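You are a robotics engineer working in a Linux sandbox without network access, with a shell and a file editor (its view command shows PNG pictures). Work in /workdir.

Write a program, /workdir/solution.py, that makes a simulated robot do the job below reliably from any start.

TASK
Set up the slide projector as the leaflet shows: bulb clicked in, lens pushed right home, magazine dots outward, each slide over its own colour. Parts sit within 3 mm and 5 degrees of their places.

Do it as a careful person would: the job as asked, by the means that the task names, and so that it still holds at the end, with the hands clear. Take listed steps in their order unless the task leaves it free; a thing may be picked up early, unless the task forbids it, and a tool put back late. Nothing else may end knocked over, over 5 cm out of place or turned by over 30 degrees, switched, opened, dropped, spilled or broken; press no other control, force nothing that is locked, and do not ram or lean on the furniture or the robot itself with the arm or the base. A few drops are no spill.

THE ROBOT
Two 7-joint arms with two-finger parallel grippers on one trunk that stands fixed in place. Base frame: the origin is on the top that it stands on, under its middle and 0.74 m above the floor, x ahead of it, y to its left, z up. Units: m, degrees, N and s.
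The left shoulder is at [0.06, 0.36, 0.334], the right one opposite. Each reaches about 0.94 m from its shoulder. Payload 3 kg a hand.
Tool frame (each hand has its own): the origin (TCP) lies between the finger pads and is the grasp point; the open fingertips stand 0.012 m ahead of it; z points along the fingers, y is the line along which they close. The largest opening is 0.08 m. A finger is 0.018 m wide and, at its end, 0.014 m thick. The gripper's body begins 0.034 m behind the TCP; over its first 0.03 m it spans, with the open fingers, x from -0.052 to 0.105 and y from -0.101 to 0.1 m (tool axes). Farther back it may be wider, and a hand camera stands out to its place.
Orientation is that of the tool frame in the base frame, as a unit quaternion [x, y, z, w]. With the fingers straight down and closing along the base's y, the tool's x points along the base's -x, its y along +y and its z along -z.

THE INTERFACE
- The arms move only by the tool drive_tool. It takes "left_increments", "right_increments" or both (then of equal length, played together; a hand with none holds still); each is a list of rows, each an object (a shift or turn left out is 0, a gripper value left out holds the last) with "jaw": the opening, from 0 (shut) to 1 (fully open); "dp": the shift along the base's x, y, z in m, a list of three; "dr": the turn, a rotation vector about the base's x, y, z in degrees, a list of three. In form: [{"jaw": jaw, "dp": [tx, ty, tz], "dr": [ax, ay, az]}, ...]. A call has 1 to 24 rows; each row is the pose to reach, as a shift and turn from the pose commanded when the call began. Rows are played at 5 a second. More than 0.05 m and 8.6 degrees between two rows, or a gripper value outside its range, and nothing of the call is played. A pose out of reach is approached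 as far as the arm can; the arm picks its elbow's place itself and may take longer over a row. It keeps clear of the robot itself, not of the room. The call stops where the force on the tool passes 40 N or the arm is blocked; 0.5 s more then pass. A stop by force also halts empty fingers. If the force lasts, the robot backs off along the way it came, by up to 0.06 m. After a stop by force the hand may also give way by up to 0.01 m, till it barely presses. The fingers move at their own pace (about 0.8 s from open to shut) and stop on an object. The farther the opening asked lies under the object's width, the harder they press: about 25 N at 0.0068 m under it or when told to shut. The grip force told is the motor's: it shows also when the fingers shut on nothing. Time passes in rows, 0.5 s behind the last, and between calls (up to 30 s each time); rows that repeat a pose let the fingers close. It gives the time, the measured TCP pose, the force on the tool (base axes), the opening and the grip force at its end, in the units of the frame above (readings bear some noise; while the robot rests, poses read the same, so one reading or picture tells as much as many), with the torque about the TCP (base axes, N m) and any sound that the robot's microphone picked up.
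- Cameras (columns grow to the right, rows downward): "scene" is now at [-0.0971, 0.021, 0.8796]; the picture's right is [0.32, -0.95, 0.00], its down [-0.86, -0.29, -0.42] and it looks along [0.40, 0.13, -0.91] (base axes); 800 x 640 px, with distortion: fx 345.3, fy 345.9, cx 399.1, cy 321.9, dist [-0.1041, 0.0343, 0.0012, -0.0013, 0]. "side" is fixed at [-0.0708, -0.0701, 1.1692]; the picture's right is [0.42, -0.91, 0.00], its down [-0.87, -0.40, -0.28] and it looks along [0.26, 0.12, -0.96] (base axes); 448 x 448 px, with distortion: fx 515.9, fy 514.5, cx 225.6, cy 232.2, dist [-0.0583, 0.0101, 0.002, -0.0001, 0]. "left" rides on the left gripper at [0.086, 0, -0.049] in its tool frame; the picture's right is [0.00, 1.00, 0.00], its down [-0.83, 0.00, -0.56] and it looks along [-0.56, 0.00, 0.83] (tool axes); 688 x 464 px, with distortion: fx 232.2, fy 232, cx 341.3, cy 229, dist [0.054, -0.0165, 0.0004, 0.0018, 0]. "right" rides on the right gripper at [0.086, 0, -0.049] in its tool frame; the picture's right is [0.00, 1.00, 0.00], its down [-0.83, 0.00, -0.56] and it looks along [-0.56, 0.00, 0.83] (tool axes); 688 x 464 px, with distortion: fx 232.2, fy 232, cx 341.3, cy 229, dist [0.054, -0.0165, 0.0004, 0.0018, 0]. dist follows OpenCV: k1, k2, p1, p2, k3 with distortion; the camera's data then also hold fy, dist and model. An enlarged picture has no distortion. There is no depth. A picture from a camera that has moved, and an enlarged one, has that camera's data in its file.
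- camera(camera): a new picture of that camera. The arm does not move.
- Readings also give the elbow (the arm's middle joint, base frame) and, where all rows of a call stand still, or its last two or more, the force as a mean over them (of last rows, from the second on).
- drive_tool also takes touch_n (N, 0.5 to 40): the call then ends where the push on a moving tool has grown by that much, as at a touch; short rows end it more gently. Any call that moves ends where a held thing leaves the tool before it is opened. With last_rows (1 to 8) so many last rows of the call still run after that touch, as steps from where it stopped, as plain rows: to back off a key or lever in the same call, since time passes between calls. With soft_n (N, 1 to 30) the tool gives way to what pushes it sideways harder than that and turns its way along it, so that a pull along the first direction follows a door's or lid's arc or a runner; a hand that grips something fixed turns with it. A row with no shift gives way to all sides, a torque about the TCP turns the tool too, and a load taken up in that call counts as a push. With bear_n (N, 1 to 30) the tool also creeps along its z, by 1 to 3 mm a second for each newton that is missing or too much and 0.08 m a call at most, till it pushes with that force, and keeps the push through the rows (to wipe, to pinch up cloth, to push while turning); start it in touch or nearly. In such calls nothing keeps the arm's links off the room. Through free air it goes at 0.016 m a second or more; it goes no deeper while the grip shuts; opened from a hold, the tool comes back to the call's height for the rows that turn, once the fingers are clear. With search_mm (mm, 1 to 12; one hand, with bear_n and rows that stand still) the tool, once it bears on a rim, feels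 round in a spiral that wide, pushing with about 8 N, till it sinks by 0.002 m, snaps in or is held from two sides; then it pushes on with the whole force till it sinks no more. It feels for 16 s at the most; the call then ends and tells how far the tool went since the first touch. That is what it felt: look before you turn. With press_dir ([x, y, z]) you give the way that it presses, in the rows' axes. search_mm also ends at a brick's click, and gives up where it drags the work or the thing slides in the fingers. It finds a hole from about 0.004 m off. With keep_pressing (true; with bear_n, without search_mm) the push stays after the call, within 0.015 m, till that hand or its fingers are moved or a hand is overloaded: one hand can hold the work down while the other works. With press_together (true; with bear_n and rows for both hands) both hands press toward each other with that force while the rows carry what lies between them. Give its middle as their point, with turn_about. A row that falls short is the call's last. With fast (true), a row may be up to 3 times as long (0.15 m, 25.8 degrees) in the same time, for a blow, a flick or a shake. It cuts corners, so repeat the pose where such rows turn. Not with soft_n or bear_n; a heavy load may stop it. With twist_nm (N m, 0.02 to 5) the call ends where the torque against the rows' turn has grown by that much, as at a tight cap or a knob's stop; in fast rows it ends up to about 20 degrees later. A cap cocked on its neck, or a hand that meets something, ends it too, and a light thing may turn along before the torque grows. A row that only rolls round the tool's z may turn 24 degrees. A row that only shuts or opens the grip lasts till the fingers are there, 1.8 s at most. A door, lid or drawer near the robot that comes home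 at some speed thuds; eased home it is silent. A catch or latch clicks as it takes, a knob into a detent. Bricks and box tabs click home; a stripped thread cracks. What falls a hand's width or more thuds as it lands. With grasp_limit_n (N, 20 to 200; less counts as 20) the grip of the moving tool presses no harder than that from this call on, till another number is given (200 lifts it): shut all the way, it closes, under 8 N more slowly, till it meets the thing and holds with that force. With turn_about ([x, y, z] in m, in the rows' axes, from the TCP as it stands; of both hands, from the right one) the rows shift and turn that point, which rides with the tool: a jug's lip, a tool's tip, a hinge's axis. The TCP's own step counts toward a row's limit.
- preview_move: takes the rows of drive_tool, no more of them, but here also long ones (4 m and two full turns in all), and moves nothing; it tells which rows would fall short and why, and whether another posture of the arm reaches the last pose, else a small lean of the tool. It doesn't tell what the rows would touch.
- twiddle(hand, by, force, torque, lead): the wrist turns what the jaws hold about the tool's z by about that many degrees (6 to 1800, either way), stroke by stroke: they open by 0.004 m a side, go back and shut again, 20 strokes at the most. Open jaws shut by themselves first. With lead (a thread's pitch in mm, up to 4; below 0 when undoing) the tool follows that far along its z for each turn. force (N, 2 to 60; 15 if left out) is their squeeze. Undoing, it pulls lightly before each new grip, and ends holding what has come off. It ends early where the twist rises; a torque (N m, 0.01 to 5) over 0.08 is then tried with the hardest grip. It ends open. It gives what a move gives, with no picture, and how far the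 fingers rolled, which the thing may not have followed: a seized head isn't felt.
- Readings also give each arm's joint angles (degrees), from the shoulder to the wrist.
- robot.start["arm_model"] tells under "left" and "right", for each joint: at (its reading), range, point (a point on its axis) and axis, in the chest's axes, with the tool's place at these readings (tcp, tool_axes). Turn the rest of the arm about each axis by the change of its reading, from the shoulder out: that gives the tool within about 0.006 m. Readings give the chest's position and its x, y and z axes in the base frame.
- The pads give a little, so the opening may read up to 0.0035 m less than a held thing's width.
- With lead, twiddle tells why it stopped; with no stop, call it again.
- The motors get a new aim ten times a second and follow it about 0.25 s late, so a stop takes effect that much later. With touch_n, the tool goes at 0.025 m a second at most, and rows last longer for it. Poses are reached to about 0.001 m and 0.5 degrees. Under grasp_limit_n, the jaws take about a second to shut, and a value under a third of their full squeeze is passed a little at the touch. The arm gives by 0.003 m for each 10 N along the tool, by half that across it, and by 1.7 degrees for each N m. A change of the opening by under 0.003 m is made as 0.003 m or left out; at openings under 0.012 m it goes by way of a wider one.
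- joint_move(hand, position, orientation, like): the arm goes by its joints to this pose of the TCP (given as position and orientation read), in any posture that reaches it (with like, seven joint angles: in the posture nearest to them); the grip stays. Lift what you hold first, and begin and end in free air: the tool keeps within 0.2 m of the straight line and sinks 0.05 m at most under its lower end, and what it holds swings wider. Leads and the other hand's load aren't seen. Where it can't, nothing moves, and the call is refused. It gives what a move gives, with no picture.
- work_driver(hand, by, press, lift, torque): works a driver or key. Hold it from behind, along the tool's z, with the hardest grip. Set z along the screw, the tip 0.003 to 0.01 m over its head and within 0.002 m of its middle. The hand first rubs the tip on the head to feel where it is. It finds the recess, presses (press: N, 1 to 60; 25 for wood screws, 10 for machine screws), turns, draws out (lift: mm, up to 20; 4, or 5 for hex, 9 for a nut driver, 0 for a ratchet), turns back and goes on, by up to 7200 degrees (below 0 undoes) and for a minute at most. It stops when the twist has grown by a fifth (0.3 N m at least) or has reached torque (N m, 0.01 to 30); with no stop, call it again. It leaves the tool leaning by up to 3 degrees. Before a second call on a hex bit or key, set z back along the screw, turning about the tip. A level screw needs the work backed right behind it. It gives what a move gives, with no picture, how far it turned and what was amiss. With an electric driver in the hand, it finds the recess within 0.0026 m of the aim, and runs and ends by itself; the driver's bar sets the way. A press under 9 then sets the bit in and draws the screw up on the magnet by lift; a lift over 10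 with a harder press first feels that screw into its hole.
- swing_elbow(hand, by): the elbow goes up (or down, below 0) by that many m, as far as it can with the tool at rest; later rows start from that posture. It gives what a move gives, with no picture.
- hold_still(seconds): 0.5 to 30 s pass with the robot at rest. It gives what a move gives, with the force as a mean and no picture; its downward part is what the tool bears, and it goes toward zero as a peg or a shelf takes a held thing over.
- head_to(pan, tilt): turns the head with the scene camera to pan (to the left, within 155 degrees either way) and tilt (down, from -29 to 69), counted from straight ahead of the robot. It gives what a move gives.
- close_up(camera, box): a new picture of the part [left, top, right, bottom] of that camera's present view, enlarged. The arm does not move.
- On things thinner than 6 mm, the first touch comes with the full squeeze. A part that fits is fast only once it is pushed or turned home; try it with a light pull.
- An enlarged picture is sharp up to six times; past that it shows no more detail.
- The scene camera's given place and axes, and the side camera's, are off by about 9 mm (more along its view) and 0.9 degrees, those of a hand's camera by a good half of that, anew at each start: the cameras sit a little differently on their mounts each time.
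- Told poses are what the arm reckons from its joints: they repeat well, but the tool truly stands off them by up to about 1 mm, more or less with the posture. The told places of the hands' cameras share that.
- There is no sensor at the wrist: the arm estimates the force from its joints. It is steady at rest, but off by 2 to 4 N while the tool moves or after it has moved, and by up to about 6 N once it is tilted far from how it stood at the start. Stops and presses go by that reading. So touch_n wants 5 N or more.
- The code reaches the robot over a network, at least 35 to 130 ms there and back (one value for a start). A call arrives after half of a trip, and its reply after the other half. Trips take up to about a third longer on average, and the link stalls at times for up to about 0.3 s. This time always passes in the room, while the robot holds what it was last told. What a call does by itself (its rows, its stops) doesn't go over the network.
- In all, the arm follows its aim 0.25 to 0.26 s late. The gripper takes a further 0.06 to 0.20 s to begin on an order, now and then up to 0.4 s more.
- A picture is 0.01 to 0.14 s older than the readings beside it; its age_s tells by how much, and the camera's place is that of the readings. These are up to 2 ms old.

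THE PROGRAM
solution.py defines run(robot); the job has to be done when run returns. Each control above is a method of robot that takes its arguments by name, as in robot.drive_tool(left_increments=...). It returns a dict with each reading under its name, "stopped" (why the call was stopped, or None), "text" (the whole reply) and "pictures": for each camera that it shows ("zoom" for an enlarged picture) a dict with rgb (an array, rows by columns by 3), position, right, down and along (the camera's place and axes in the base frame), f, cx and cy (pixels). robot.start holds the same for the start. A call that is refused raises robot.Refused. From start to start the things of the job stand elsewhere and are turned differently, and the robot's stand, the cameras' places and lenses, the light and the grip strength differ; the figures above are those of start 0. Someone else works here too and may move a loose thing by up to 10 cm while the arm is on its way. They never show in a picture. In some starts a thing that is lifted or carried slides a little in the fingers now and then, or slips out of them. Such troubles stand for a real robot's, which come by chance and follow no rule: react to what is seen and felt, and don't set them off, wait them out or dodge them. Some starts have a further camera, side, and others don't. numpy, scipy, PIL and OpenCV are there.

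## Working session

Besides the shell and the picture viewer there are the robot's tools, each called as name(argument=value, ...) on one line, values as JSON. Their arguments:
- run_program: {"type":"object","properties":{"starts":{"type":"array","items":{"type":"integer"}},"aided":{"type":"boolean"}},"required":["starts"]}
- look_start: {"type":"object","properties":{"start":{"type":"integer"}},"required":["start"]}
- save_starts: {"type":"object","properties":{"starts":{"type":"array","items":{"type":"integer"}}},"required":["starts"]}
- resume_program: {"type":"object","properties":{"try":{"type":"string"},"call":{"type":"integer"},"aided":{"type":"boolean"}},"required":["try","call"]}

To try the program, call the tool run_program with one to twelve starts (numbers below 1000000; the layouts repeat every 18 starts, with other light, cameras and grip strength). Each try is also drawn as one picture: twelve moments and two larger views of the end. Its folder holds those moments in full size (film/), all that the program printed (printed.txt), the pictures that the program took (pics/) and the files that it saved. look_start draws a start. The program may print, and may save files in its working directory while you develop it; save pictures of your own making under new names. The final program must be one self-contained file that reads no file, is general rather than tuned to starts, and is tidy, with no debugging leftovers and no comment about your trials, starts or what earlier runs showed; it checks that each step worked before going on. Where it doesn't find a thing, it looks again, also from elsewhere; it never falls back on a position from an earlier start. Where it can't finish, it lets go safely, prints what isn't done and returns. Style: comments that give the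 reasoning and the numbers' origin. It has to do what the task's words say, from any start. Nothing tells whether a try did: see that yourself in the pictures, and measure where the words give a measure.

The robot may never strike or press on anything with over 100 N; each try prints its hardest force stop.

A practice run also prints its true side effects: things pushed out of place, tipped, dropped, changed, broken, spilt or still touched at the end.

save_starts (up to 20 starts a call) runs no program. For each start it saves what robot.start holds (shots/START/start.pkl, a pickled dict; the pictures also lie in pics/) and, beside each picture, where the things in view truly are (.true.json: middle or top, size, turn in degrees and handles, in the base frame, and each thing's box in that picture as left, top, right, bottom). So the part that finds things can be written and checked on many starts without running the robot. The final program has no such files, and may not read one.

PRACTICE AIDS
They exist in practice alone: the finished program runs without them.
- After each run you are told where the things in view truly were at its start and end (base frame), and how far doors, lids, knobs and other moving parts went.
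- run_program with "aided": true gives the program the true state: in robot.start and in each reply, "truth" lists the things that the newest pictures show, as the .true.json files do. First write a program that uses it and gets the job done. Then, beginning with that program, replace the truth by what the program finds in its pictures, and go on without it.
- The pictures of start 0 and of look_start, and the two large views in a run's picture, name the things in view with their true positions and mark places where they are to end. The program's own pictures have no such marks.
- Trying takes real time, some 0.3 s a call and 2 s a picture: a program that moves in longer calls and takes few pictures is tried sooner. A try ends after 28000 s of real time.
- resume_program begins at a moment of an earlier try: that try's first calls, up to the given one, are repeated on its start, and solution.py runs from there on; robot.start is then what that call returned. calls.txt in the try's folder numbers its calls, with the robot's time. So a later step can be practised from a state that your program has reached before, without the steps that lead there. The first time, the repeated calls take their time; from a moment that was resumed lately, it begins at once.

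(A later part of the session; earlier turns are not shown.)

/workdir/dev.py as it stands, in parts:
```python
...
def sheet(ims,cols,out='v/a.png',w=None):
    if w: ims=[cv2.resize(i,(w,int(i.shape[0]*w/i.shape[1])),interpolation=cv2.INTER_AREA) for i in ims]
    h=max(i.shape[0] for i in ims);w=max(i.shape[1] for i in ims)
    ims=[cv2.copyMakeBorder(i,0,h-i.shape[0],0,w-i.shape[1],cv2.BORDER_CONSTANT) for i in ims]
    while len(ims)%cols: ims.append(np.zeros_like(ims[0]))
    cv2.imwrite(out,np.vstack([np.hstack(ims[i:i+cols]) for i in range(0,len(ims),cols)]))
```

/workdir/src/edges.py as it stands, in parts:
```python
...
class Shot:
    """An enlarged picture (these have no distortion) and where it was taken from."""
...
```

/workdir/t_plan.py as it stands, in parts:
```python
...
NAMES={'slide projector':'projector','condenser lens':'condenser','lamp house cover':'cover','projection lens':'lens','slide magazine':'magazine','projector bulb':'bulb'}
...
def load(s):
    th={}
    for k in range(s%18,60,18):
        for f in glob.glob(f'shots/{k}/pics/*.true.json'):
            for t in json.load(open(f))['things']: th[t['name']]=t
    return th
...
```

```bash
cd /workdir && cat src/rig.py src/kit.py
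```

```text
# ---------------------------------------------------------------- the robot's controls
class Setback(Exception):
    """A step didn't work; the job looks at things anew and goes on from what it finds."""


class Rig:
    """Moves and pictures in terms of poses."""

    def __init__(self, robot):
        self.robot, self.read = robot, dict(robot.start)
        self.lens = robot.start["pictures"]
        self.mount = {hand: inv(self.tool(hand)) @ told_pose(self.lens[hand]) for hand in OTHER}
        self.head, self.mount["scene"] = told_pose(self.lens["scene"]), np.eye(4)
        self.rested = True

    def do(self, control, **arguments):
        try:
            reply = getattr(self.robot, control)(**arguments)
        except self.robot.Refused as refusal:
            raise Setback(f"{control} was refused: {refusal}")
        self.read.update(reply)
        self.rested = control == "hold_still" or (control == "close_up" and self.rested)
        return reply

    def tool(self, hand):
        rotation = Rotation.from_quat(self.read[hand + "_orientation"]).as_matrix()
        return pose(self.read[hand + "_position"], rotation)

    def angles(self, hand):
        return np.array(self.read[hand + "_joint angles"], float)

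    def width(self, hand):
        return self.read[hand + "_width"]

    def rest(self):
        """Let the arms settle, so that readings and pictures belong together."""
        if not self.rested:
            self.do("hold_still", seconds=0.6)

    def jaws(self, hand, width):
        self.do("drive_tool", **{hand + "_increments": [{"jaw": float(np.clip(width / 0.08, 0, 1))}] * 2})

    @staticmethod
    def rows(start, poses):
        return [{"dp": (T[:3, 3] - start[:3, 3]).tolist(),
                 "dr": Rotation.from_matrix(T[:3, :3] @ start[:3, :3].T).as_rotvec(degrees=True).tolist()} for T in poses]

    def can_reach(self, hand, poses):
        """Whether the arm's own control would take the tool through these poses."""
        reply = self.robot.preview_move(**{hand + "_increments": self.rows(self.tool(hand), poses)})
        return not reply.get(hand + " hand would fall short")

    def glide(self, hand, goals, step=0.02, **options):
        """Move the tool straight through these poses, `step` m a row. Gives why it didn't get there, or None."""
        way = [self.tool(hand)]
        for goal in goals:
            start = way[-1]
            distance, angle = apart(start, goal)
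            n = max(1, int(np.ceil(max(distance / step, angle / 4))))
            way += [between(start, goal, (i + 1) / n) for i in range(n)]
        for first in range(0, len(way) - 1, 24):
            reply = self.do("drive_tool", **{hand + "_increments": self.rows(way[first], way[first + 1:first + 25])}, **options)
            trouble = reply["stopped"] or next((reply[key] for key in reply if "out of reach" in key), None)
            if trouble:
                return trouble
        return None

    def swing(self, hand, goal):
        """Go to a posture by the joints, in steps short enough to leave the arm no other way."""
        start = self.angles(hand)
        n = max(1, int(np.ceil(np.abs(goal - start).max() / 60)))
        for i in range(n):
            line = start + (goal - start) * np.linspace(i, i + 1, 13)[1:, None] / n
            poses = link_frames(hand, line)[:, 7]
            try:
                trouble = self.do("joint_move", hand=hand, position=poses[-1, :3, 3].tolist(), like=line[-1].tolist(),
                                  orientation=Rotation.from_matrix(poses[-1, :3, :3]).as_quat().tolist())["stopped"]
            except Setback:
                # Close to the robot itself, rows still go where a move by the joints is refused.
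                trouble = self.glide(hand, poses)
            if trouble:
                raise Setback(f"the {hand} arm didn't get there: {trouble}")

    def zoom(self, camera, T, points):
        """An enlarged picture of these points by a camera that stands at T."""
        lens = self.lens[camera]
        local = apply(inv(T), points)
        local[:, 2] = np.maximum(local[:, 2], 0.3 * np.linalg.norm(local, axis=1))
        size = np.array(np.shape(lens["rgb"])[1::-1])
        pixels = np.clip(local[:, :2] / local[:, 2:] * lens["f"] + [lens["cx"], lens["cy"]], 0, size)
        # Past six times there is no more detail.
        half = size / 2 * np.clip((np.ptp(pixels, axis=0) / size).max() * 1.06, 1 / 6, 1)
        middle = np.clip((pixels.min(0) + pixels.max(0)) / 2, half, size - half)
        limits = np.round([*(middle - half), *(middle + half)]).astype(int).tolist()
        return self.do("close_up", camera=camera, box=limits)["pictures"]["zoom"]

    def camera_pose(self, camera):
        """A hand camera's place follows from the tool's reading, which is truer than its told place."""
        return self.tool(camera) @ self.mount[camera] if camera in OTHER else self.head @ self.mount[camera]

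    def framed(self, camera, picture):
        """The picture with its camera's place, and with the parts of the robot that may be in the way."""
        shot = Shot(picture, self.camera_pose(camera))
        for hand in OTHER:
            boxes = hand_boxes(self.width(hand))[len(HAND_BOXES) if hand == camera else 0:]
            shot.screens += box_solids([(T, half + 0.001) for T, half in placed(self.tool(hand), boxes)])
            balls = np.column_stack([arm_balls(link_frames(hand, self.angles(hand)))[0], BALLS[:, 3]])
            shot.balls = np.vstack([shot.balls, balls[BALL_LINK < (4 if hand == camera else 7)]])
        shot.balls = np.vstack([shot.balls, FRAME_BALLS[FRAME_BALLS[:, 2] < 0.7]])
        return shot

    def shot(self, camera, points):
        """An enlarged picture of these points."""
        self.rest()
        return self.framed(camera, self.zoom(camera, self.camera_pose(camera), points))

    def calibrate(self, hand):
        """Find how the hand's camera really sits, from where it shows the open fingers."""
        tool, width = self.tool(hand), self.width(hand)
        shots = []
        for side in (1, -1):
            finger = corners([box(-10, 10, side * (width * 500 - 6), side * (width * 500 + 30), -24, 18)])
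            shots.append(Shot(self.zoom(hand, tool @ self.mount[hand], apply(tool, finger)), self.mount[hand]))
        # The camera is off by some 5 mm and half a degree; the fingers seem to be off by as much.
        T, found, _ = fit(fingers_shape(width), np.eye(4), shots, [0.005] * 3 + [0.4] * 3, 0.009, axes=self.mount[hand])
        T, found, _ = fit(fingers_shape(width), T, shots, [0.002] * 3 + [0.3] * 3, 0.0008, blur=0.0001)
        if found < 0.45:
            return False
        self.mount[hand] = inv(T) @ self.mount[hand]
        return True

    def overview(self, camera):
        """All that a camera sees, at about a pixel for a millimetre, pieced together from four enlarged pictures."""
        self.rest()
        f, size = (900, np.array([1600, 1000])) if camera == "scene" else (500, np.array([1300, 900]))
        whole = np.zeros((size[1], size[0], 3), np.uint8)
        for side in itertools.product((-1, 1), repeat=2):
            rays = np.array([[0, 0, 1], [*(size * side / 2 / f), 1]]) - np.append(side, 0) * [[0.02], [0]]
            picture = self.zoom(camera, np.eye(4), rays)
            k = f / picture["f"]
            warp = np.array([[k, 0, size[0] / 2 - k * picture["cx"]], [0, k, size[1] / 2 - k * picture["cy"]]])
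            cv2.warpAffine(np.asarray(picture["rgb"]), warp, tuple(size), whole, borderMode=cv2.BORDER_TRANSPARENT)
        if camera == "scene":
            self.head = told_pose(picture)
        return self.framed(camera, {"rgb": whole, "f": f, "cx": size[0] / 2, "cy": size[1] / 2})


# ---------------------------------------------------------------- how each part is held and where it goes
Grip = namedtuple("Grip", "T width cost")  # the tool in the part's frame, and the part's width there
PAD = 0.003  # the pads' middle lies this far ahead of the TCP, and 9 mm behind the fingertips
SAME = np.eye(4)
HALF_TURN = turn("z", 180)
ROUND_ABOUT = [turn("z", angle) for angle in range(0, 360, 15)]
COLOURS = ("red", "white", "blue", "yellow", "green")  # as the leaflet has them, from the projector's back


def grips(at, closing, approach, width, leans=(0,), cost=0.0):
    """Grips with the pads' middle at this point of a part, either way round, leaning about the closing line."""
    return [Grip(pose(np.array(at) / 1000, np.column_stack([np.cross(y, approach), y, approach]))
                 @ turn("y", lean) @ shift(z=-PAD), width / 1000, cost + (lean / 40) ** 2)
            for y in (closing, -closing) for lean in leans]


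def mm(x=0.0, y=0.0, z=0.0):
    return shift(x / 1000, y / 1000, z / 1000)


class Part:
    """A thing on the table; `rolls` lists the turns that leave a round one as it was.

    For a part that is to be put in, `seat` is its place in the frame of its `home`, and `entry` gives the
    offsets (mm) by which it gets there, from far to near. `landings` are the poses, relative to the seat, in
    which it may be let go, each with a cost, and `play` is how far (m) the fingers open for that.
    """

    def __init__(self, name, shape, boxes, grips=(), home=None, seat=None, entry=(), rolls=(SAME,), landings=None, play=0.008):
        self.name, self.shape, self.boxes, self.grips, self.rolls = name, shape, boxes, grips, rolls
        self.home, self.seat, self.entry, self.play = home, seat, entry, play
        self.landings = landings or [(0.0, roll) for roll in rolls]
        self.holder = None  # the hand that holds it, or its home once it is put in
        self.T = None  # its pose, relative to the holder if it has one
        self.width = None  # between the fingers that hold it


def plate(name, thickness, side, shape, by_faces, by_edges, home, seat, entry):
    """A slide or glass. It goes in the way round that it stands in its rack, unless that is hard."""
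    top, leans = side / 2 - 6, (0, 15, -15, 30, -30)  # the fingers' shanks then stay above its neighbours
    holds = grips((0, 0, top), X, -Z, thickness, leans, by_faces) + grips((0, 0, top - 4), Y, -Z, side, leans, by_edges)
    holds += grips((0, 0, -top), X, Z, thickness, (0,), by_faces + 2)
    for way in (1, -1):
        holds += grips((0, way * top, top), X, unit(-Z - way * Y), thickness, (0, 15, -15), by_faces + 2)
        # If it lies flat, the fingertips take its edges just clear of the table.
        for closing, z in ((Y, -8), (Z, 0)):
            holds += grips((way * (10 - thickness / 2), 0, z), closing, -way * X, side, (0,), 8)
    return Part(name, shape, [box(-thickness / 2, thickness / 2, -side / 2, side / 2, -side / 2, side / 2)], holds,
                home, seat, entry, landings=[(0.0, SAME), (6.0, HALF_TURN)], play=0.005)


def make_kit():
    """All the things by name, and the parts in the leaflet's order."""
    projector = Part("projector", projector_shape(), PROJECTOR_BOXES)
    bulb = Part("bulb", bulb_shape(), [box(-14, 14, -14, 14, -17.6, 28.5), box(-8, 8, -8, 8, -28.5, -17.6)],
                grips((0, 0, 12), Y, -Z, 28) + grips((0, 0, 17), Y, -Z, 28, (0,), 0.5)
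                + grips((2, 0, 5), Y, -X, 28, (0, 12, -12, 25, -25, 45, -45), 1)
                + grips((2, 0, -6), Y, -X, 28, (0, 20, -20), 2) + grips((2, 0, 0), Z, -X, 57, (0,), 3),
                projector, mm(SOCKET_X, AXIS_Y, 87.3), [(0, 0, 45), (0, 0, 16)], ROUND_ABOUT)
    glasses = [plate(name, thickness, 52, plate_shape(thickness, 52, 0.8, 20), 2, 0, projector, mm(x, AXIS_Y, AXIS_Z),
                     [(0, 0, 68), (0, 0, 31)])
               for name, thickness, x in (("condenser", 10, CONDENSER_X), ("heat filter", 5, FILTER_X))]
    cover = Part("cover", cover_shape(), [box(-62, 62, -40, 40, 0, 78), box(-25, 25, -7, 7, 78, 96)],
                 grips((0, 0, 89), Y, -Z, 14) + grips((0, 0, 92), Y, -Z, 14, (15, -15, 30, -30), 0.5)
                 + grips((0, 0, 89), X, -Z, 50, (0,), 1.5),
                 projector, mm(-55, AXIS_Y, 50), [(0, 0, 90), (0, 0, 74)], landings=[(0.0, SAME), (0.0, HALF_TURN)])
    lens = Part("lens", lens_shape(), [box(-18, 18, -18, 18, -36, 4), box(-23, 23, -23, 23, 4, 36)],
                grips((2, 0, 21), Y, -X, 46, (0, 15, -15, 30, -30, 45, -45)) + grips((2, 0, -20), Y, -X, 36, (0, 20, -20), 4),
                projector, mm(74, AXIS_Y, AXIS_Z) @ turn("y", 90), [(48, 0, 45), (48, 0, 0), (44, 0, 0)], ROUND_ABOUT)
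    # The cover stands in the way of the hand's body, so the magazine lands on its outer edge, leaning outward.
    magazine = Part("magazine", magazine_shape(), [box(-59, 59, -29, 29, 0, 28)],
                    grips((33, 0, 24), Y, -Z, 58, (0, 10, -10)) + grips((-25, 0, 22), Y, -Z, 58, (0, 25, -25), 3),
                    projector, mm(0, TRAY_Y, 50), [(0, 0, 60), (0, 0, 15)], play=0.009,
                    landings=[(lean / 8, mm(0, -28.6) @ turn("x", lean) @ mm(0, 29)) for lean in (7, 9, 11)])
    slides = [plate(colour + " slide", 3, 50, plate_shape(3, 50, 1), 0, 6, magazine, mm(PITCH * (k - 2), 0, 29),
                    [(0, 0, 70), (0, 0, 29)]) for k, colour in enumerate(COLOURS)]
    steps = [bulb, *glasses, cover, lens, magazine, *slides]
    slope = np.degrees(np.arctan2(265, 148.5))
    leaflet = Part("leaflet", leaflet_shape(), placed(mm(0, -96.5) @ turn("x", slope), [box(-210, 210, 0, 304, -25, 3)])
                   + [box(-210, 210, -40, 100, 0, 95), box(-210, 210, 10, 100, 0, 190), box(-210, 210, 45, 100, 0, 268)])
    stands = [Part(name, block_shape(limits), [box(*limits)]) for name, limits in (
        ("glass rack", (-45, 45, -30, 30, 0, 20)), ("slide rack", (-90, 90, -29.5, 29.5, 0, 18)),
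        ("lamp block", (-30, 30, -30, 30, 0, 19)), ("lens cradle", (-36, 36, -22, 22, 0, 16)))]
    return {part.name: part for part in [projector, leaflet] + steps + stands}, steps
```

```bash
cd /workdir && cat src/plan.py src/job.py
```

```text
# ---------------------------------------------------------------- choosing hands, grips and postures
Visit = namedtuple("Visit", "cost poses angles choice")  # the tool's way, the posture to begin in, what was chosen
NOWHERE = Visit(np.inf, None, None, None)
PARK = np.array([20, -35, -62, 135, -25, 65, -40.0])  # out to the side, where the arm hides little of the table
HOVER = 0.075  # from this far back, the hand's camera has a part in the middle of its picture
HANDOVER_COST = 6.0


def sampled(poses, step=0.012):
    return [poses[0]] + [between(a, b, s) for a, b in zip(poses, poses[1:])
                         for s in np.linspace(0, 1, int(apart(a, b)[0] / step) + 2)[1:]]


class Planner:
    """Knows where the things are, and finds ways for the hands among them."""

    def __init__(self, rig):
        self.rig = rig
        self.kit, self.steps = make_kit()
        self.unseen = []  # boxes that stand for things not yet found
        self.failures = []  # (hand, tool pose) where something didn't work

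    def frame(self, part):
        if part.holder is None:
            return SAME
        return self.rig.tool(part.holder) if part.holder in OTHER else self.where(part.holder)

    def where(self, part):
        return self.frame(part) @ part.T

    def note(self, part, T, holder):
        """The part is now at T, with this holder."""
        part.holder = holder
        part.T = squared(inv(self.frame(part)) @ T)

    def hull(self, hand):
        """The hand's boxes with those of its load."""
        return hand_boxes(self.rig.width(hand)) + [
            b for part in self.steps if part.holder == hand for b in placed(part.T, part.boxes)]

    def boxes(self, without=()):
        return self.unseen + [b for part in self.kit.values() if part.T is not None and part.holder not in OTHER
                              and part not in without for b in placed(self.where(part), part.boxes)]

    def space(self, hand, without=(), other_angles=PARK):
        return Space(hand, self.boxes(without), other_angles, self.hull(OTHER[hand]))

    def best_visit(self, space, ways, hull, limit=np.inf):
        """The cheapest of these ways (cost, tool poses, choice) that the hand has room for."""
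        if not ways:
            return NOWHERE
        clear = []
        gaps, lows = space.tool_gap(np.array([poses[-1] for _, poses, _ in ways]), hull)
        for (cost, poses, choice), gap, low in zip(ways, gaps, lows):
            if gap > 0.001 and low > 0.0005 and cost < limit:
                gap = space.tool_gap(np.array(sampled(poses)), hull)[0].min()
                for hand, T in self.failures:
                    distance, angle = apart(T, poses[-1])
                    cost += 4 * (hand == space.hand and distance < 0.015) * max(1 - angle / 40, 0)
                clear.append((cost + narrowness(gap, 0.001, 0.012), poses, choice))
        cost, index, angles = space.best_posture([way[:2] for way in clear], hull, self.rig.angles(space.hand), limit)
        return NOWHERE if index is None else Visit(cost, clear[index][1], angles, clear[index][2])

    def pick_visit(self, hand, part, grip, limit=np.inf):
        """How this hand takes the part where it is; the choice is (the tool in the part's frame, the opening)."""
        T = self.where(part)
        ways = [(0.0, [tool @ shift(z=-HOVER), tool], roll @ grip.T)
                for roll in part.rolls for tool in [T @ roll @ grip.T] if tool[2, 2] < -0.3]
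        best = NOWHERE
        for play, cost in ((0.016, 0.0), (0.007, 1.5)) if ways else ():
            opening = min(grip.width + play, 0.08)
            visit = self.best_visit(self.space(hand, [part]), ways, hand_boxes(opening), min(limit, best.cost) - cost)
            if visit.poses:
                best = visit._replace(cost=visit.cost + cost, choice=(visit.choice, opening))
        return best

    def entry_poses(self, part, landing, held):
        """The tool's way into the seat, for a part held at this pose."""
        last = part.seat @ landing @ inv(held)
        return [self.where(part.home) @ mm(*offset) @ last for offset in [*part.entry, O]]

    def seat_visit(self, hand, part, held, width, limit=np.inf):
        """How this hand puts the part in; the choice is the landing."""
        ways = [(cost, self.entry_poses(part, landing, held), landing) for cost, landing in part.landings]
        return self.best_visit(self.space(hand, [part]), ways, hand_boxes(width + part.play), limit)

    @staticmethod
    def second_grips(part, held, width, grip):
        """Where a second hand has room for this grip beside the first: (cost, the tool in the part's frame)."""
        tools = np.array([held @ roll @ grip.T for roll in part.rolls])
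        tools = tools[tools[:, 2, 2] < 0.45]  # the wrists need room too, so the hands come from well apart
        if not len(tools):
            return []
        boxes, halves = stacked(hand_boxes(min(grip.width + 0.012, 0.08)))
        first = stacked(hand_boxes(width + 0.008))
        gaps = np.min([box_gap(tools[:, None] @ shift(z=-back) @ boxes, halves, *first) for back in (0, 0.02, 0.05)], 0)
        return [(narrowness(gap, 0.003, 0.012) + 2 * max(T[2, 2], 0), inv(held) @ T) for gap, T in zip(gaps, tools) if gap > 0.003]

    def onward(self, hand, part, grip, passes, known, limit=np.inf):
        """What it costs to get the part from this grip into its seat, with so many handovers at most."""
        key = hand, id(grip)
        if key not in known:
            known[key] = self.seat_visit(hand, part, inv(grip.T), grip.width).cost
        best = known[key]
        for second in part.grips if passes else ():
            cost = HANDOVER_COST + second.cost
            if cost < min(best, limit):
                if (id(grip), id(second)) not in known:
                    room = self.second_grips(part, inv(grip.T), grip.width, second)
                    known[id(grip), id(second)] = min([c for c, _ in room], default=np.inf)
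                cost += known[id(grip), id(second)]
            if cost < min(best, limit):
                best = min(best, cost + self.onward(OTHER[hand], part, second, passes - 1, known, min(best, limit) - cost))
        return best

    def plan_pick(self, part):
        """The cheapest way to take a part so that it can be put in: (cost, hand, grip, visit)."""
        best, known = (np.inf, None, None, None), {}
        choices = sorted(itertools.product(part.grips, OTHER), key=lambda choice: choice[0].cost)
        picks = []
        for passes in range(3):
            for i, (grip, hand) in enumerate(choices):
                if not passes:
                    picks.append(self.pick_visit(hand, part, grip, best[0] - grip.cost))
                cost = grip.cost + picks[i].cost
                if cost + passes * HANDOVER_COST < best[0]:
                    cost += self.onward(hand, part, grip, passes, known, best[0] - cost)
                    if cost < best[0]:
                        best = (cost, hand, grip, picks[i])
        return best

    def plan_handover(self, part):
        """Where the two hands meet: (cost, the taker's grip, the giver's visit, the taker's visit)."""
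        giver, taker = part.holder, OTHER[part.holder]
        options, known = [], {}
        for passes in range(2):
            for grip in part.grips if not options else ():
                room = self.second_grips(part, part.T, part.width, grip)
                rest = grip.cost + self.onward(taker, part, grip, passes, known) if room else np.inf
                options += [(cost + rest, grip, T) for cost, T in room if rest < np.inf]
        best = (np.inf, None, None, None)
        for cost, grip, T in sorted(options, key=lambda option: option[0])[:30]:
            if cost + 3 > best[0]:
                break
            # The hands come from their own sides, and mostly from above, to a place in front of the robot.
            second = part.T @ T
            across = unit(Z - second[:3, 2])
            ahead = unit(np.cross(across, Z + second[:3, 2] + 0.01 * X))
            meeting = inv(pose(part.T[:3, 3], np.column_stack([ahead, across, np.cross(ahead, across)])))
            ways = []
            for place, heading, pitch in itertools.product(((0.33, 0, 0.24), (0.4, 0, 0.33)), (0, 35, -35), (20, -15, -50)):
                tool = pose(place) @ turn("z", heading) @ turn("y", pitch) @ turn("x" if giver == "left" else "y", 180) @ meeting
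                ways.append((strain(postures(taker, tool @ second, 10)).min(initial=np.inf), [tool], None))
            give = self.best_visit(self.space(giver), ways, self.hull(giver), best[0] - cost)
            if give.poses:
                tool, opening = give.poses[0] @ second, min(grip.width + 0.012, 0.08)
                take = self.best_visit(self.space(taker, (), give.angles), [(0.0, [tool @ shift(z=-HOVER), tool], (T, opening))],
                                       hand_boxes(opening))
                if cost + give.cost + take.cost / 2 < best[0]:
                    best = (cost + give.cost + take.cost / 2, grip, give, take)
        return best


# ---------------------------------------------------------------- doing the job
TOUCH = 8  # N; twice the error of the force reading, and half of what shoves the projector along the table
FOUND = 0.42  # of a part's edges; true fits find a half or more, false ones a third or less


def moved_solids(T, solids):
    return [np.column_stack([n, planes[:, 3] - n @ T[:3, 3]]) for planes in solids for n in [planes[:, :3] @ T[:3, :3].T]]


class Job(Planner):
    def travel(self, hand, goal):
        rig = self.rig
        way = self.space(hand, (), rig.angles(OTHER[hand])).route(rig.angles(hand), goal, self.hull(hand))
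        if way is None:
            raise Setback(f"the {hand} arm finds no way")
        for corner in way:
            rig.swing(hand, corner)

    def park(self, hand):
        if np.abs(self.rig.angles(hand) - PARK).max() > 15:
            self.travel(hand, PARK)

    def visit(self, hand, visit, opening=None):
        """Go to where a visit begins. It counts as a failure until it has been seen through."""
        rig = self.rig
        self.failures.append((hand, visit.poses[-1]))
        if opening and opening < rig.width(hand):
            rig.jaws(hand, opening)
        self.travel(hand, visit.angles)
        if opening and opening > rig.width(hand) + 0.002:
            rig.jaws(hand, opening)
        if len(visit.poses) > 1 and not rig.can_reach(hand, visit.poses[1:]):
            raise Setback(f"the {hand} arm would come too near the robot")

    def screens(self, part):
        """What may hide this part."""
        here = self.where(part)[:3, 3]
        return [solid for other in self.kit.values() if other is not part and other.T is not None
                for T in [self.where(other)] if np.linalg.norm(T[:3, 3] - here) < 0.3
                for solid in moved_solids(T, other.shape.solids)]

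    def look(self, hand, part, spread, reach, around=None, axes=None):
        """Fit a part to a new picture by this hand's camera: its pose, and the share of its edges found."""
        self.rig.rest()
        T = self.where(part)
        shot = self.rig.shot(hand, corners(placed(T, part.boxes)) if around is None else around)
        return fit(part.shape, T, [shot], spread, reach, self.screens(part), axes)[:2]

    def move(self, hand, poses, step=0.02, **options):
        trouble = self.rig.glide(hand, poses, step, **options)
        if trouble:
            raise Setback(f"the {hand} hand didn't get there: {trouble}")

    def withdraw(self, hand):
        """Draw the open fingers straight back, slowly at first."""
        tool = self.rig.tool(hand)
        self.rig.glide(hand, [tool @ shift(z=-back) for back in (0.003, 0.008, 0.015, 0.025, HOVER)])

    def grasp(self, hand, part, T, grip, visit):
        """From the visit's first pose, close the fingers on the part, which was seen at T."""
        rig = self.rig
        hold, opening = visit.choice
        tool = T @ hold
        try:
            self.move(hand, [tool @ shift(z=-0.06)])
            self.move(hand, [tool], 0.005, touch_n=TOUCH)
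            rig.jaws(hand, 0)
            # The pads give by up to 3.5 mm; on a slide, by one.
            if not max(grip.width - 0.004, 0.001) < rig.width(hand) < grip.width + 0.002:
                rig.jaws(hand, opening)
                raise Setback(f"the fingers missed the {part.name}")
        except Setback:
            rig.glide(hand, [tool @ shift(z=-HOVER)], 0.01)
            raise
        self.failures.pop()
        part.holder, part.T, part.width = hand, inv(hold), grip.width

    def pick(self, part):
        rig = self.rig
        for _ in range(4):
            cost, hand, grip, visit = self.plan_pick(part)
            if hand is None:
                raise Setback(f"no hand can get at the {part.name}")
            print("  pick", part.name, hand, "grip", [g is grip for g in part.grips].index(True), "cost %.1f" % cost, visit.choice[1], visit.angles.round())
            self.park(OTHER[hand])
            self.visit(hand, visit, visit.choice[1])
            T, found = self.look(hand, part, [0.006, 0.006, 0.0007, 0.3, 0.3, 4], 0.012)
            if found < FOUND:
                raise Setback(f"the {part.name} isn't where it was")
            distance, angle = apart(T, self.where(part))
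            self.note(part, T, part.holder)
            if distance < 0.006 and angle < 5:
                break
            self.failures.pop()
        else:
            raise Setback(f"the {part.name} doesn't stay where it is")
        self.grasp(hand, part, T, grip, visit)
        self.move(hand, [shift(z=up) @ rig.tool(hand) for up in (0.002, 0.006, 0.06)], 0.01)

    def check_hold(self, part):
        """See how the part lies in the fingers. It can slide between the pads, and swing about their line."""
        hand = part.holder
        self.rig.rest()
        T, found = self.look(hand, part, [0.002, 0.0003, 0.002, 1, 3, 1], 0.005, axes=self.rig.tool(hand))
        if found < FOUND:
            raise Setback(f"the {part.name} has slipped")
        distance, angle = apart(T, self.where(part))
        if distance > 0.0012 or angle > 1.7:
            self.note(part, T, hand)

    def hand_over(self, part):
        rig, giver, taker = self.rig, part.holder, OTHER[part.holder]
        cost, grip, give, take = self.plan_handover(part)
        if grip is None:
            raise Setback(f"the {part.name} can't be passed on")
        print("  pass", part.name, "to", taker, "grip", [g is grip for g in part.grips].index(True), "cost %.1f" % cost, give.angles.round(), take.angles.round())
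        self.park(taker)
        self.visit(giver, give)
        self.check_hold(part)
        self.visit(taker, take, take.choice[1])
        T, found = self.look(taker, part, [0.0015] * 3 + [1.5] * 3, 0.005)
        if found < FOUND:
            raise Setback(f"the {taker} hand doesn't see the {part.name}")
        width = part.width
        self.grasp(taker, part, T, grip, take)
        self.failures.pop()
        rig.jaws(giver, width + 0.008)
        self.withdraw(giver)

    def check_home(self, hand, part, near):
        """Measure the part's home anew, as a whole or near the seat, which is what the hand has to hit."""
        home = part.home
        around = corners(placed(self.where(home) @ pose(part.seat[:3, 3]), [box(-70, 70, -70, 70, -35, 10)])) if near else None
        spread = [0.001, 0.001, 0.0005, 0.1, 0.1, 0.2] if near else [0.003, 0.003, 0.0007, 0.1, 0.1, 1]
        T, found = self.look(hand, home, spread, 0.003 if near else 0.007, around)
        if found > FOUND:
            self.note(home, T, home.holder)
        elif not near:
            raise Setback(f"the {home.name} isn't where it was")

    def put_in(self, part):
        rig = self.rig
        for _ in range(4):
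            self.check_hold(part)
            hand = part.holder
            visit = self.seat_visit(hand, part, part.T, part.width)
            if visit.cost < 9 or visit.cost < HANDOVER_COST + self.plan_handover(part)[0]:
                break
            self.hand_over(part)
        else:
            raise Setback(f"no hand can put the {part.name} in")
        print("  seat", part.name, hand, "cost %.1f" % visit.cost, visit.angles.round())
        self.park(OTHER[hand])
        self.visit(hand, visit)
        self.check_hold(part)
        self.check_home(hand, part, False)
        self.move(hand, self.entry_poses(part, visit.choice, part.T)[:-1], 0.005, touch_n=TOUCH)
        self.check_hold(part)
        self.check_home(hand, part, True)
        *_, near, seated = self.entry_poses(part, visit.choice, part.T)
        way = unit(seated[:3, 3] - near[:3, 3])
        rig.glide(hand, [near, near, shift(*way * 0.005) @ seated], 0.003, touch_n=TOUCH)
        short = (seated[:3, 3] - rig.tool(hand)[:3, 3]) @ way
        print("   short %.1f" % (short * 1000), rig.read[hand + "_force"], (rig.tool(hand)[:3, 3] - seated[:3, 3]) * 1000)
        if short > 0.003:
            rig.glide(hand, [near], 0.005)
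            raise Setback(f"the {part.name} doesn't go in")
        if part.name == "bulb":
            rig.glide(hand, [shift(*way * 0.014) @ rig.tool(hand)], 0.001, touch_n=22)
            print("   short %.1f" % ((seated[:3, 3] - rig.tool(hand)[:3, 3]) @ way * 1000))
        self.failures.pop()
        rig.jaws(hand, part.width + part.play)
        part.holder, part.T = part.home, part.seat @ turn("z", round(yaw_of(visit.choice)))
        self.withdraw(hand)
        T, found = self.look(hand, part, [0.002, 0.002, 0.002, 2, 2, 2], 0.006)
        print("   seated off", apart(T, self.where(part)))
```

```bash
cd /workdir && cat devtail.py x5.py x7.py t_plan.py dev.py show.py
```

```text
# ================================================================ development harness
import pickle, time, sys
np.set_printoptions(precision=3, suppress=True, linewidth=200)
NAMES = {'slide projector': 'projector', 'condenser lens': 'condenser', 'lamp house cover': 'cover', 'projection lens': 'lens', 'slide magazine': 'magazine', 'projector bulb': 'bulb'}
COUNT = [0]
_fit = fit
def overlay(shot, shape, T, screens):
    im = np.ascontiguousarray(shot.rgb[..., ::-1])
    m = Marks(shape, T, shot, 0.001, screens, most=5000)
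    if len(m.index):
        for p, a in zip(m.pixels, m.agreement(np.zeros(len(m.index)), 0.0005).max(1)):
            cv2.circle(im, tuple((p * 16).astype(int)), 16, (0, 255, 0) if a > 0.4 else (0, 0, 255), -1, cv2.LINE_AA, 4)
    return im
def truth_pose(t, bulb_yaw=0):
    n = NAMES.get(t['name'], t['name']); c = np.array(t['centre']); T = pose(c) @ turn('z', t['yaw'])
    if n == 'bulb': return n, pose(c) @ turn('z', bulb_yaw) @ turn('y', 90) if t['tilt'] > 45 else pose(c)
    if n == 'lens': return n, T @ turn('y', 90)
    if n in ('condenser', 'heat filter') or n.endswith(' slide'): return n, T
    return n, T @ shift(z=-t['size'][2] / 2)
class DevJob(Job):
    def look(self, hand, part, spread, reach, around=None, axes=None):
        global fit
        def logged(shape, T0, shots, spread, reach, screens=(), axes=None, **k):
            T, found, share = _fit(shape, T0, shots, spread, reach, screens, axes, **k)
            COUNT[0] += 1
            name = 'f%03d_%s' % (COUNT[0], part.name.replace(' ', '_'))
            cv2.imwrite(name + '.jpg', overlay(shots[0], shape, T, screens))
            s = shots[0]
            pickle.dump(dict(jpg=cv2.imencode('.png', s.rgb)[1], f=s.f, centre=s.centre, pose=s.pose, own=s.screens, T0=T0, T=T, spread=spread, reach=reach, screens=screens, axes=axes, part=part.name), open(name + '.pkl', 'wb'))
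            A = pose(T0[:3, 3]) if axes is None else axes
            D = inv(A) @ T @ inv(T0) @ A
            tr = [truth_pose(t)[1][:3, 3] for t in self.rig.read.get('truth', []) if NAMES.get(t['name'], t['name']) == part.name]
            print('   ', name, 'found %.2f share %.2f' % (found, share), 'moved', (D[:3, 3] * 1000).round(1), Rotation.from_matrix(D[:3, :3]).as_rotvec(degrees=True).round(1), 'vs truth', ((T[:3, 3] - tr[0]) * 1000).round(1) if tr else '')
            return T, found, share
        fit = logged
        try: return Job.look(self, hand, part, spread, reach, around, axes)
        finally: fit = _fit
import re
_do = Rig.do
SKIP = re.compile(r'^(left_|right_|chest|head pan|time:|stops so far|(left|right) joints allow)')
def do(self, control, **a):
    try: r = _do(self, control, **a)
    except Setback as e:
        print('      > REFUSED', control, e, self.angles(a['hand']).round() if 'hand' in a else '', np.round(a.get('like', 0))); raise
    if control == 'joint_move' and np.abs(self.angles(a['hand']) - a['like']).max() > 8: print('      > unlike', (self.angles(a['hand']) - a['like']).round())
    if control not in ('close_up', 'preview_move'):
        for l in r.get('text', '').split('\n'):
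            if l and not SKIP.match(l):
                print('      >', control, '%.1f' % r.get('time', 0), l.replace('the force on the tool changed by as much as was asked', 'TOUCH').replace("; the commanded pose now lies on the row's line, as far along as the tool got", '')[:200])
    return r
Rig.do = do
def resumed(robot, start):
    """A rig for a resumed try: lens data from the saved start."""
    robot.start['pictures'] = {k: dict(v, rgb=np.zeros(v['shape'], np.uint8)) for k, v in start['lens'].items()}
    rig = Rig(robot); rig.mount = {k: np.array(v) for k, v in start['mount'].items()}; rig.rested = False
    return rig
LAYOUT = %LAYOUT%
def run(robot):
    rig = Rig(robot); job = DevJob(rig)
    proj = [t for t in robot.start['truth'] if t['name'] == 'slide projector']
    th = min(LAYOUT.values(), key=lambda l: np.abs(np.array(l['slide projector']['centre']) - proj[0]['centre']).sum())
    for t in th.values():
        n, T = truth_pose(t, th['projector bulb'].get('azimuth', 0)); job.kit[n].T = T
    K = job.kit
    K['glass rack'].T = shift(z=-0.03) @ between(K['condenser'].T, K['heat filter'].T, 0.5)
    K['slide rack'].T = shift(z=-0.029) @ K['green slide'].T
    t0 = time.time()
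    for h in OTHER: print('calibrated', h, rig.calibrate(h))
    for part in job.steps:
        print('==', part.name, 'time', rig.read['time'], 'real %.0f' % (time.time() - t0))
        try:
            job.pick(part); job.put_in(part)
        except Setback as s:
            print('SETBACK', s)
            break
def run(robot):
    rig = Rig(robot); job = DevJob(rig); out = {'truth': {t['name']: t for t in robot.start['truth']}, 'views': []}
    job.unseen = [box(420, 800, -500, 500, 0, 268), box(50, 650, -700, 700, 0, 120)]
    do0 = rig.do
    def do(c, **a):
        r = do0(c, **a)
        for t in r.get('truth', []): out['truth'].setdefault(t['name'], t)
        return r
    rig.do = do
    for h in OTHER: job.park(h)
    m0 = dict(rig.mount); rig.rest()
    for h in OTHER:
        ok = rig.calibrate(h); D = inv(m0[h]) @ rig.mount[h]
        if not ok: print('calibration failed', h)
    rig.do('head_to', pan=0, tilt=66)
    def keep(c):
        s = rig.overview(c)
        out['views'].append(dict(camera=c, png=cv2.imencode('.png', s.rgb)[1], f=s.f, centre=s.centre, pose=s.pose, screens=s.screens, balls=s.balls))
    keep('scene')
    for a in (-65, -5, 55):
        job.travel('left', np.array([a, -15, 0, 135, 0, 60, -180.])); keep('left')
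    pickle.dump(out, open('survey.pkl', 'wb'))
from dev import *
for f in ('rig','kit','plan'): exec(open(f'/workdir/src/{f}.py').read())
NAMES={'slide projector':'projector','condenser lens':'condenser','lamp house cover':'cover','projection lens':'lens','slide magazine':'magazine','projector bulb':'bulb'}
def truth_pose(t,bulb_yaw=0):
    n=NAMES.get(t['name'],t['name']); c=np.array(t['centre']); T=pose(c)@turn('z',t['yaw'])
    if n=='bulb': return n,pose(c)@turn('z',bulb_yaw)@turn('y',90) if t['tilt']>45 else pose(c)
    if n=='lens': return n,T@turn('y',90)
    if n in('condenser','heat filter') or n.endswith(' slide'): return n,T
    return n,T@shift(z=-t['size'][2]/2)
def load(s):
    th={}
    for k in range(s%18,60,18):
        for f in glob.glob(f'shots/{k}/pics/*.true.json'):
            for t in json.load(open(f))['things']: th[t['name']]=t
    return th
class FakeRig:
    def __init__(s): s.q={h:PARK for h in OTHER}; s.w={h:.08 for h in OTHER}
    def angles(s,h): return s.q[h]
    def width(s,h): return s.w[h]
    def tool(s,h): return tool_pose(h,s.q[h])
def gi(p,g): return [x is g for x in p.grips].index(True)
def simulate(P,p):
    t=time.time(); c,h,g,v=P.plan_pick(p)
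    if h is None: return 99,'NO PICK %.1fs'%(time.time()-t)
    out='%-5s g%d w%.0f pick %.1f tot %.1f (%.1fs)'%(h,gi(p,g),g.width*1000,v.cost,c,time.time()-t)
    p.holder,p.T,p.width=h,inv(v.choice[0]),g.width; P.rig.w[h]=g.width
    for _ in range(3):
        sv=P.seat_visit(p.holder,p,p.T,p.width)
        if sv.cost<9: break
        t=time.time(); c2,g,give,take=P.plan_handover(p)
        if sv.cost<HANDOVER_COST+c2: break
        if g is None: c=99; out+=' NO HANDOVER'; break
        out+=' -> g%d c %.1f give %.1f take %.1f (%.1fs)'%(gi(p,g),c2,give.cost,take.cost,time.time()-t)
        p.holder,p.T,p.width=OTHER[p.holder],inv(take.choice[0]),g.width; P.rig.w[p.holder]=g.width
    return c,out+' seat %.1f'%sv.cost+(' FLIP' if sv.poses and 'slide' in p.name and sv.choice[0,0]<0 else '')
if __name__=='__main__':
  thr=float(os.environ.get('THR',0))
  for s in map(int,sys.argv[1:]):
    P=Planner(FakeRig()); th=load(s); az=json.load(open('az.json')).get(str(s))
    for t in th.values():
        n,T=truth_pose(t,az or 0); P.kit[n].T=T
    K=P.kit
    if K['condenser'].T is not None and K['heat filter'].T is not None: K['glass rack'].T=shift(z=-0.03)@between(K['condenser'].T,K['heat filter'].T,0.5)
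    K['slide rack'].T=shift(z=-0.029)@K['green slide'].T
    print('==',s,'missing',[n for n,p in P.kit.items() if p.T is None],'proj yaw',th['slide projector']['yaw'])
    for p in P.steps:
        if p.T is not None and (p.name!='bulb' or az is not None):
            c,out=simulate(P,p)
            if c>thr or p.name=='bulb': print('  %-12s'%p.name,out)
        p.holder,p.T=p.home,p.seat
import pickle,time,sys,json,glob,os
for f in ('head','kin','room','edges','parts'): exec(open(f'/workdir/src/{f}.py').read())
np.set_printoptions(precision=3,suppress=True,linewidth=200)
def draw(shot,items,scale=1,gain=1.0):
    im=cv2.resize(np.clip(shot.rgb[...,::-1]*float(gain),0,255).astype(np.uint8),None,fx=scale,fy=scale,interpolation=cv2.INTER_CUBIC)
    for shape,T in items:
        m=Marks(shape,T,shot,0.001,most=5000)
        if not len(m.index): continue
        ag=m.agreement(np.zeros(len(m.index)),0.0005).max(1)
        for p,a in zip(m.pixels,ag):
            cv2.circle(im,tuple(((p+0.5)*scale*16-8).astype(int)),16,(0,255,0) if a>0.4 else (0,0,255),-1,cv2.LINE_AA,4)
    return im
def sheet(ims,cols,out='v/a.png',w=None):
    if w: ims=[cv2.resize(i,(w,int(i.shape[0]*w/i.shape[1])),interpolation=cv2.INTER_AREA) for i in ims]
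    h=max(i.shape[0] for i in ims);w=max(i.shape[1] for i in ims)
    ims=[cv2.copyMakeBorder(i,0,h-i.shape[0],0,w-i.shape[1],cv2.BORDER_CONSTANT) for i in ims]
    while len(ims)%cols: ims.append(np.zeros_like(ims[0]))
    cv2.imwrite(out,np.vstack([np.hstack(ims[i:i+cols]) for i in range(0,len(ims),cols)]))
import sys,re
skip=re.compile(r'^(left_|right_|chest|head pan|time:|stops so far|stopped in row|, 0\.33)')
for l in open(sys.argv[1]+'/printed.txt'):
    l=l.rstrip()
    if skip.match(l): continue
    l=re.sub(r'np\.float64\(([-\d.e]+)\)',lambda m:'%.4g'%float(m.group(1)),l)
    l=l.replace('the force on the tool changed by as much as was asked','TOUCH').replace("; the commanded pose now lies on the row's line, as far along as the tool got",'')
    print(l[:230])
```

```bash
cd /workdir && cat > sv.py <<'EOF'
from dev import *
for f in ('rig','kit'): exec(open(f'/workdir/src/{f}.py').read())
from t_plan import truth_pose, NAMES, load
def survey(s):
    d=pickle.load(open(glob.glob(f'/workdir/runs/01[89]_start{s}/survey.pkl')[0],'rb'))
    shots=[]
    for v in d['views']:
        sh=Shot(dict(rgb=cv2.imdecode(v['png'],1),f=v['f'],cx=v['centre'][0],cy=v['centre'][1]),v['pose']); sh.screens=v['screens']; sh.balls=v['balls']; sh.camera=v['camera']
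        shots.append(sh)
    th=load(s); th.update(d['truth'])
    return shots,th
if __name__=='__main__':
    shots,th=survey(int(sys.argv[1]))
    cv2.imwrite('v/a.png',shots[0].rgb[...,::-1])
    sheet([s.rgb[...,::-1] for s in shots[1:]],2,'v/b.png',800)
EOF
OMP_NUM_THREADS=1 python3 sv.py 49
```

```text
(no output)
```

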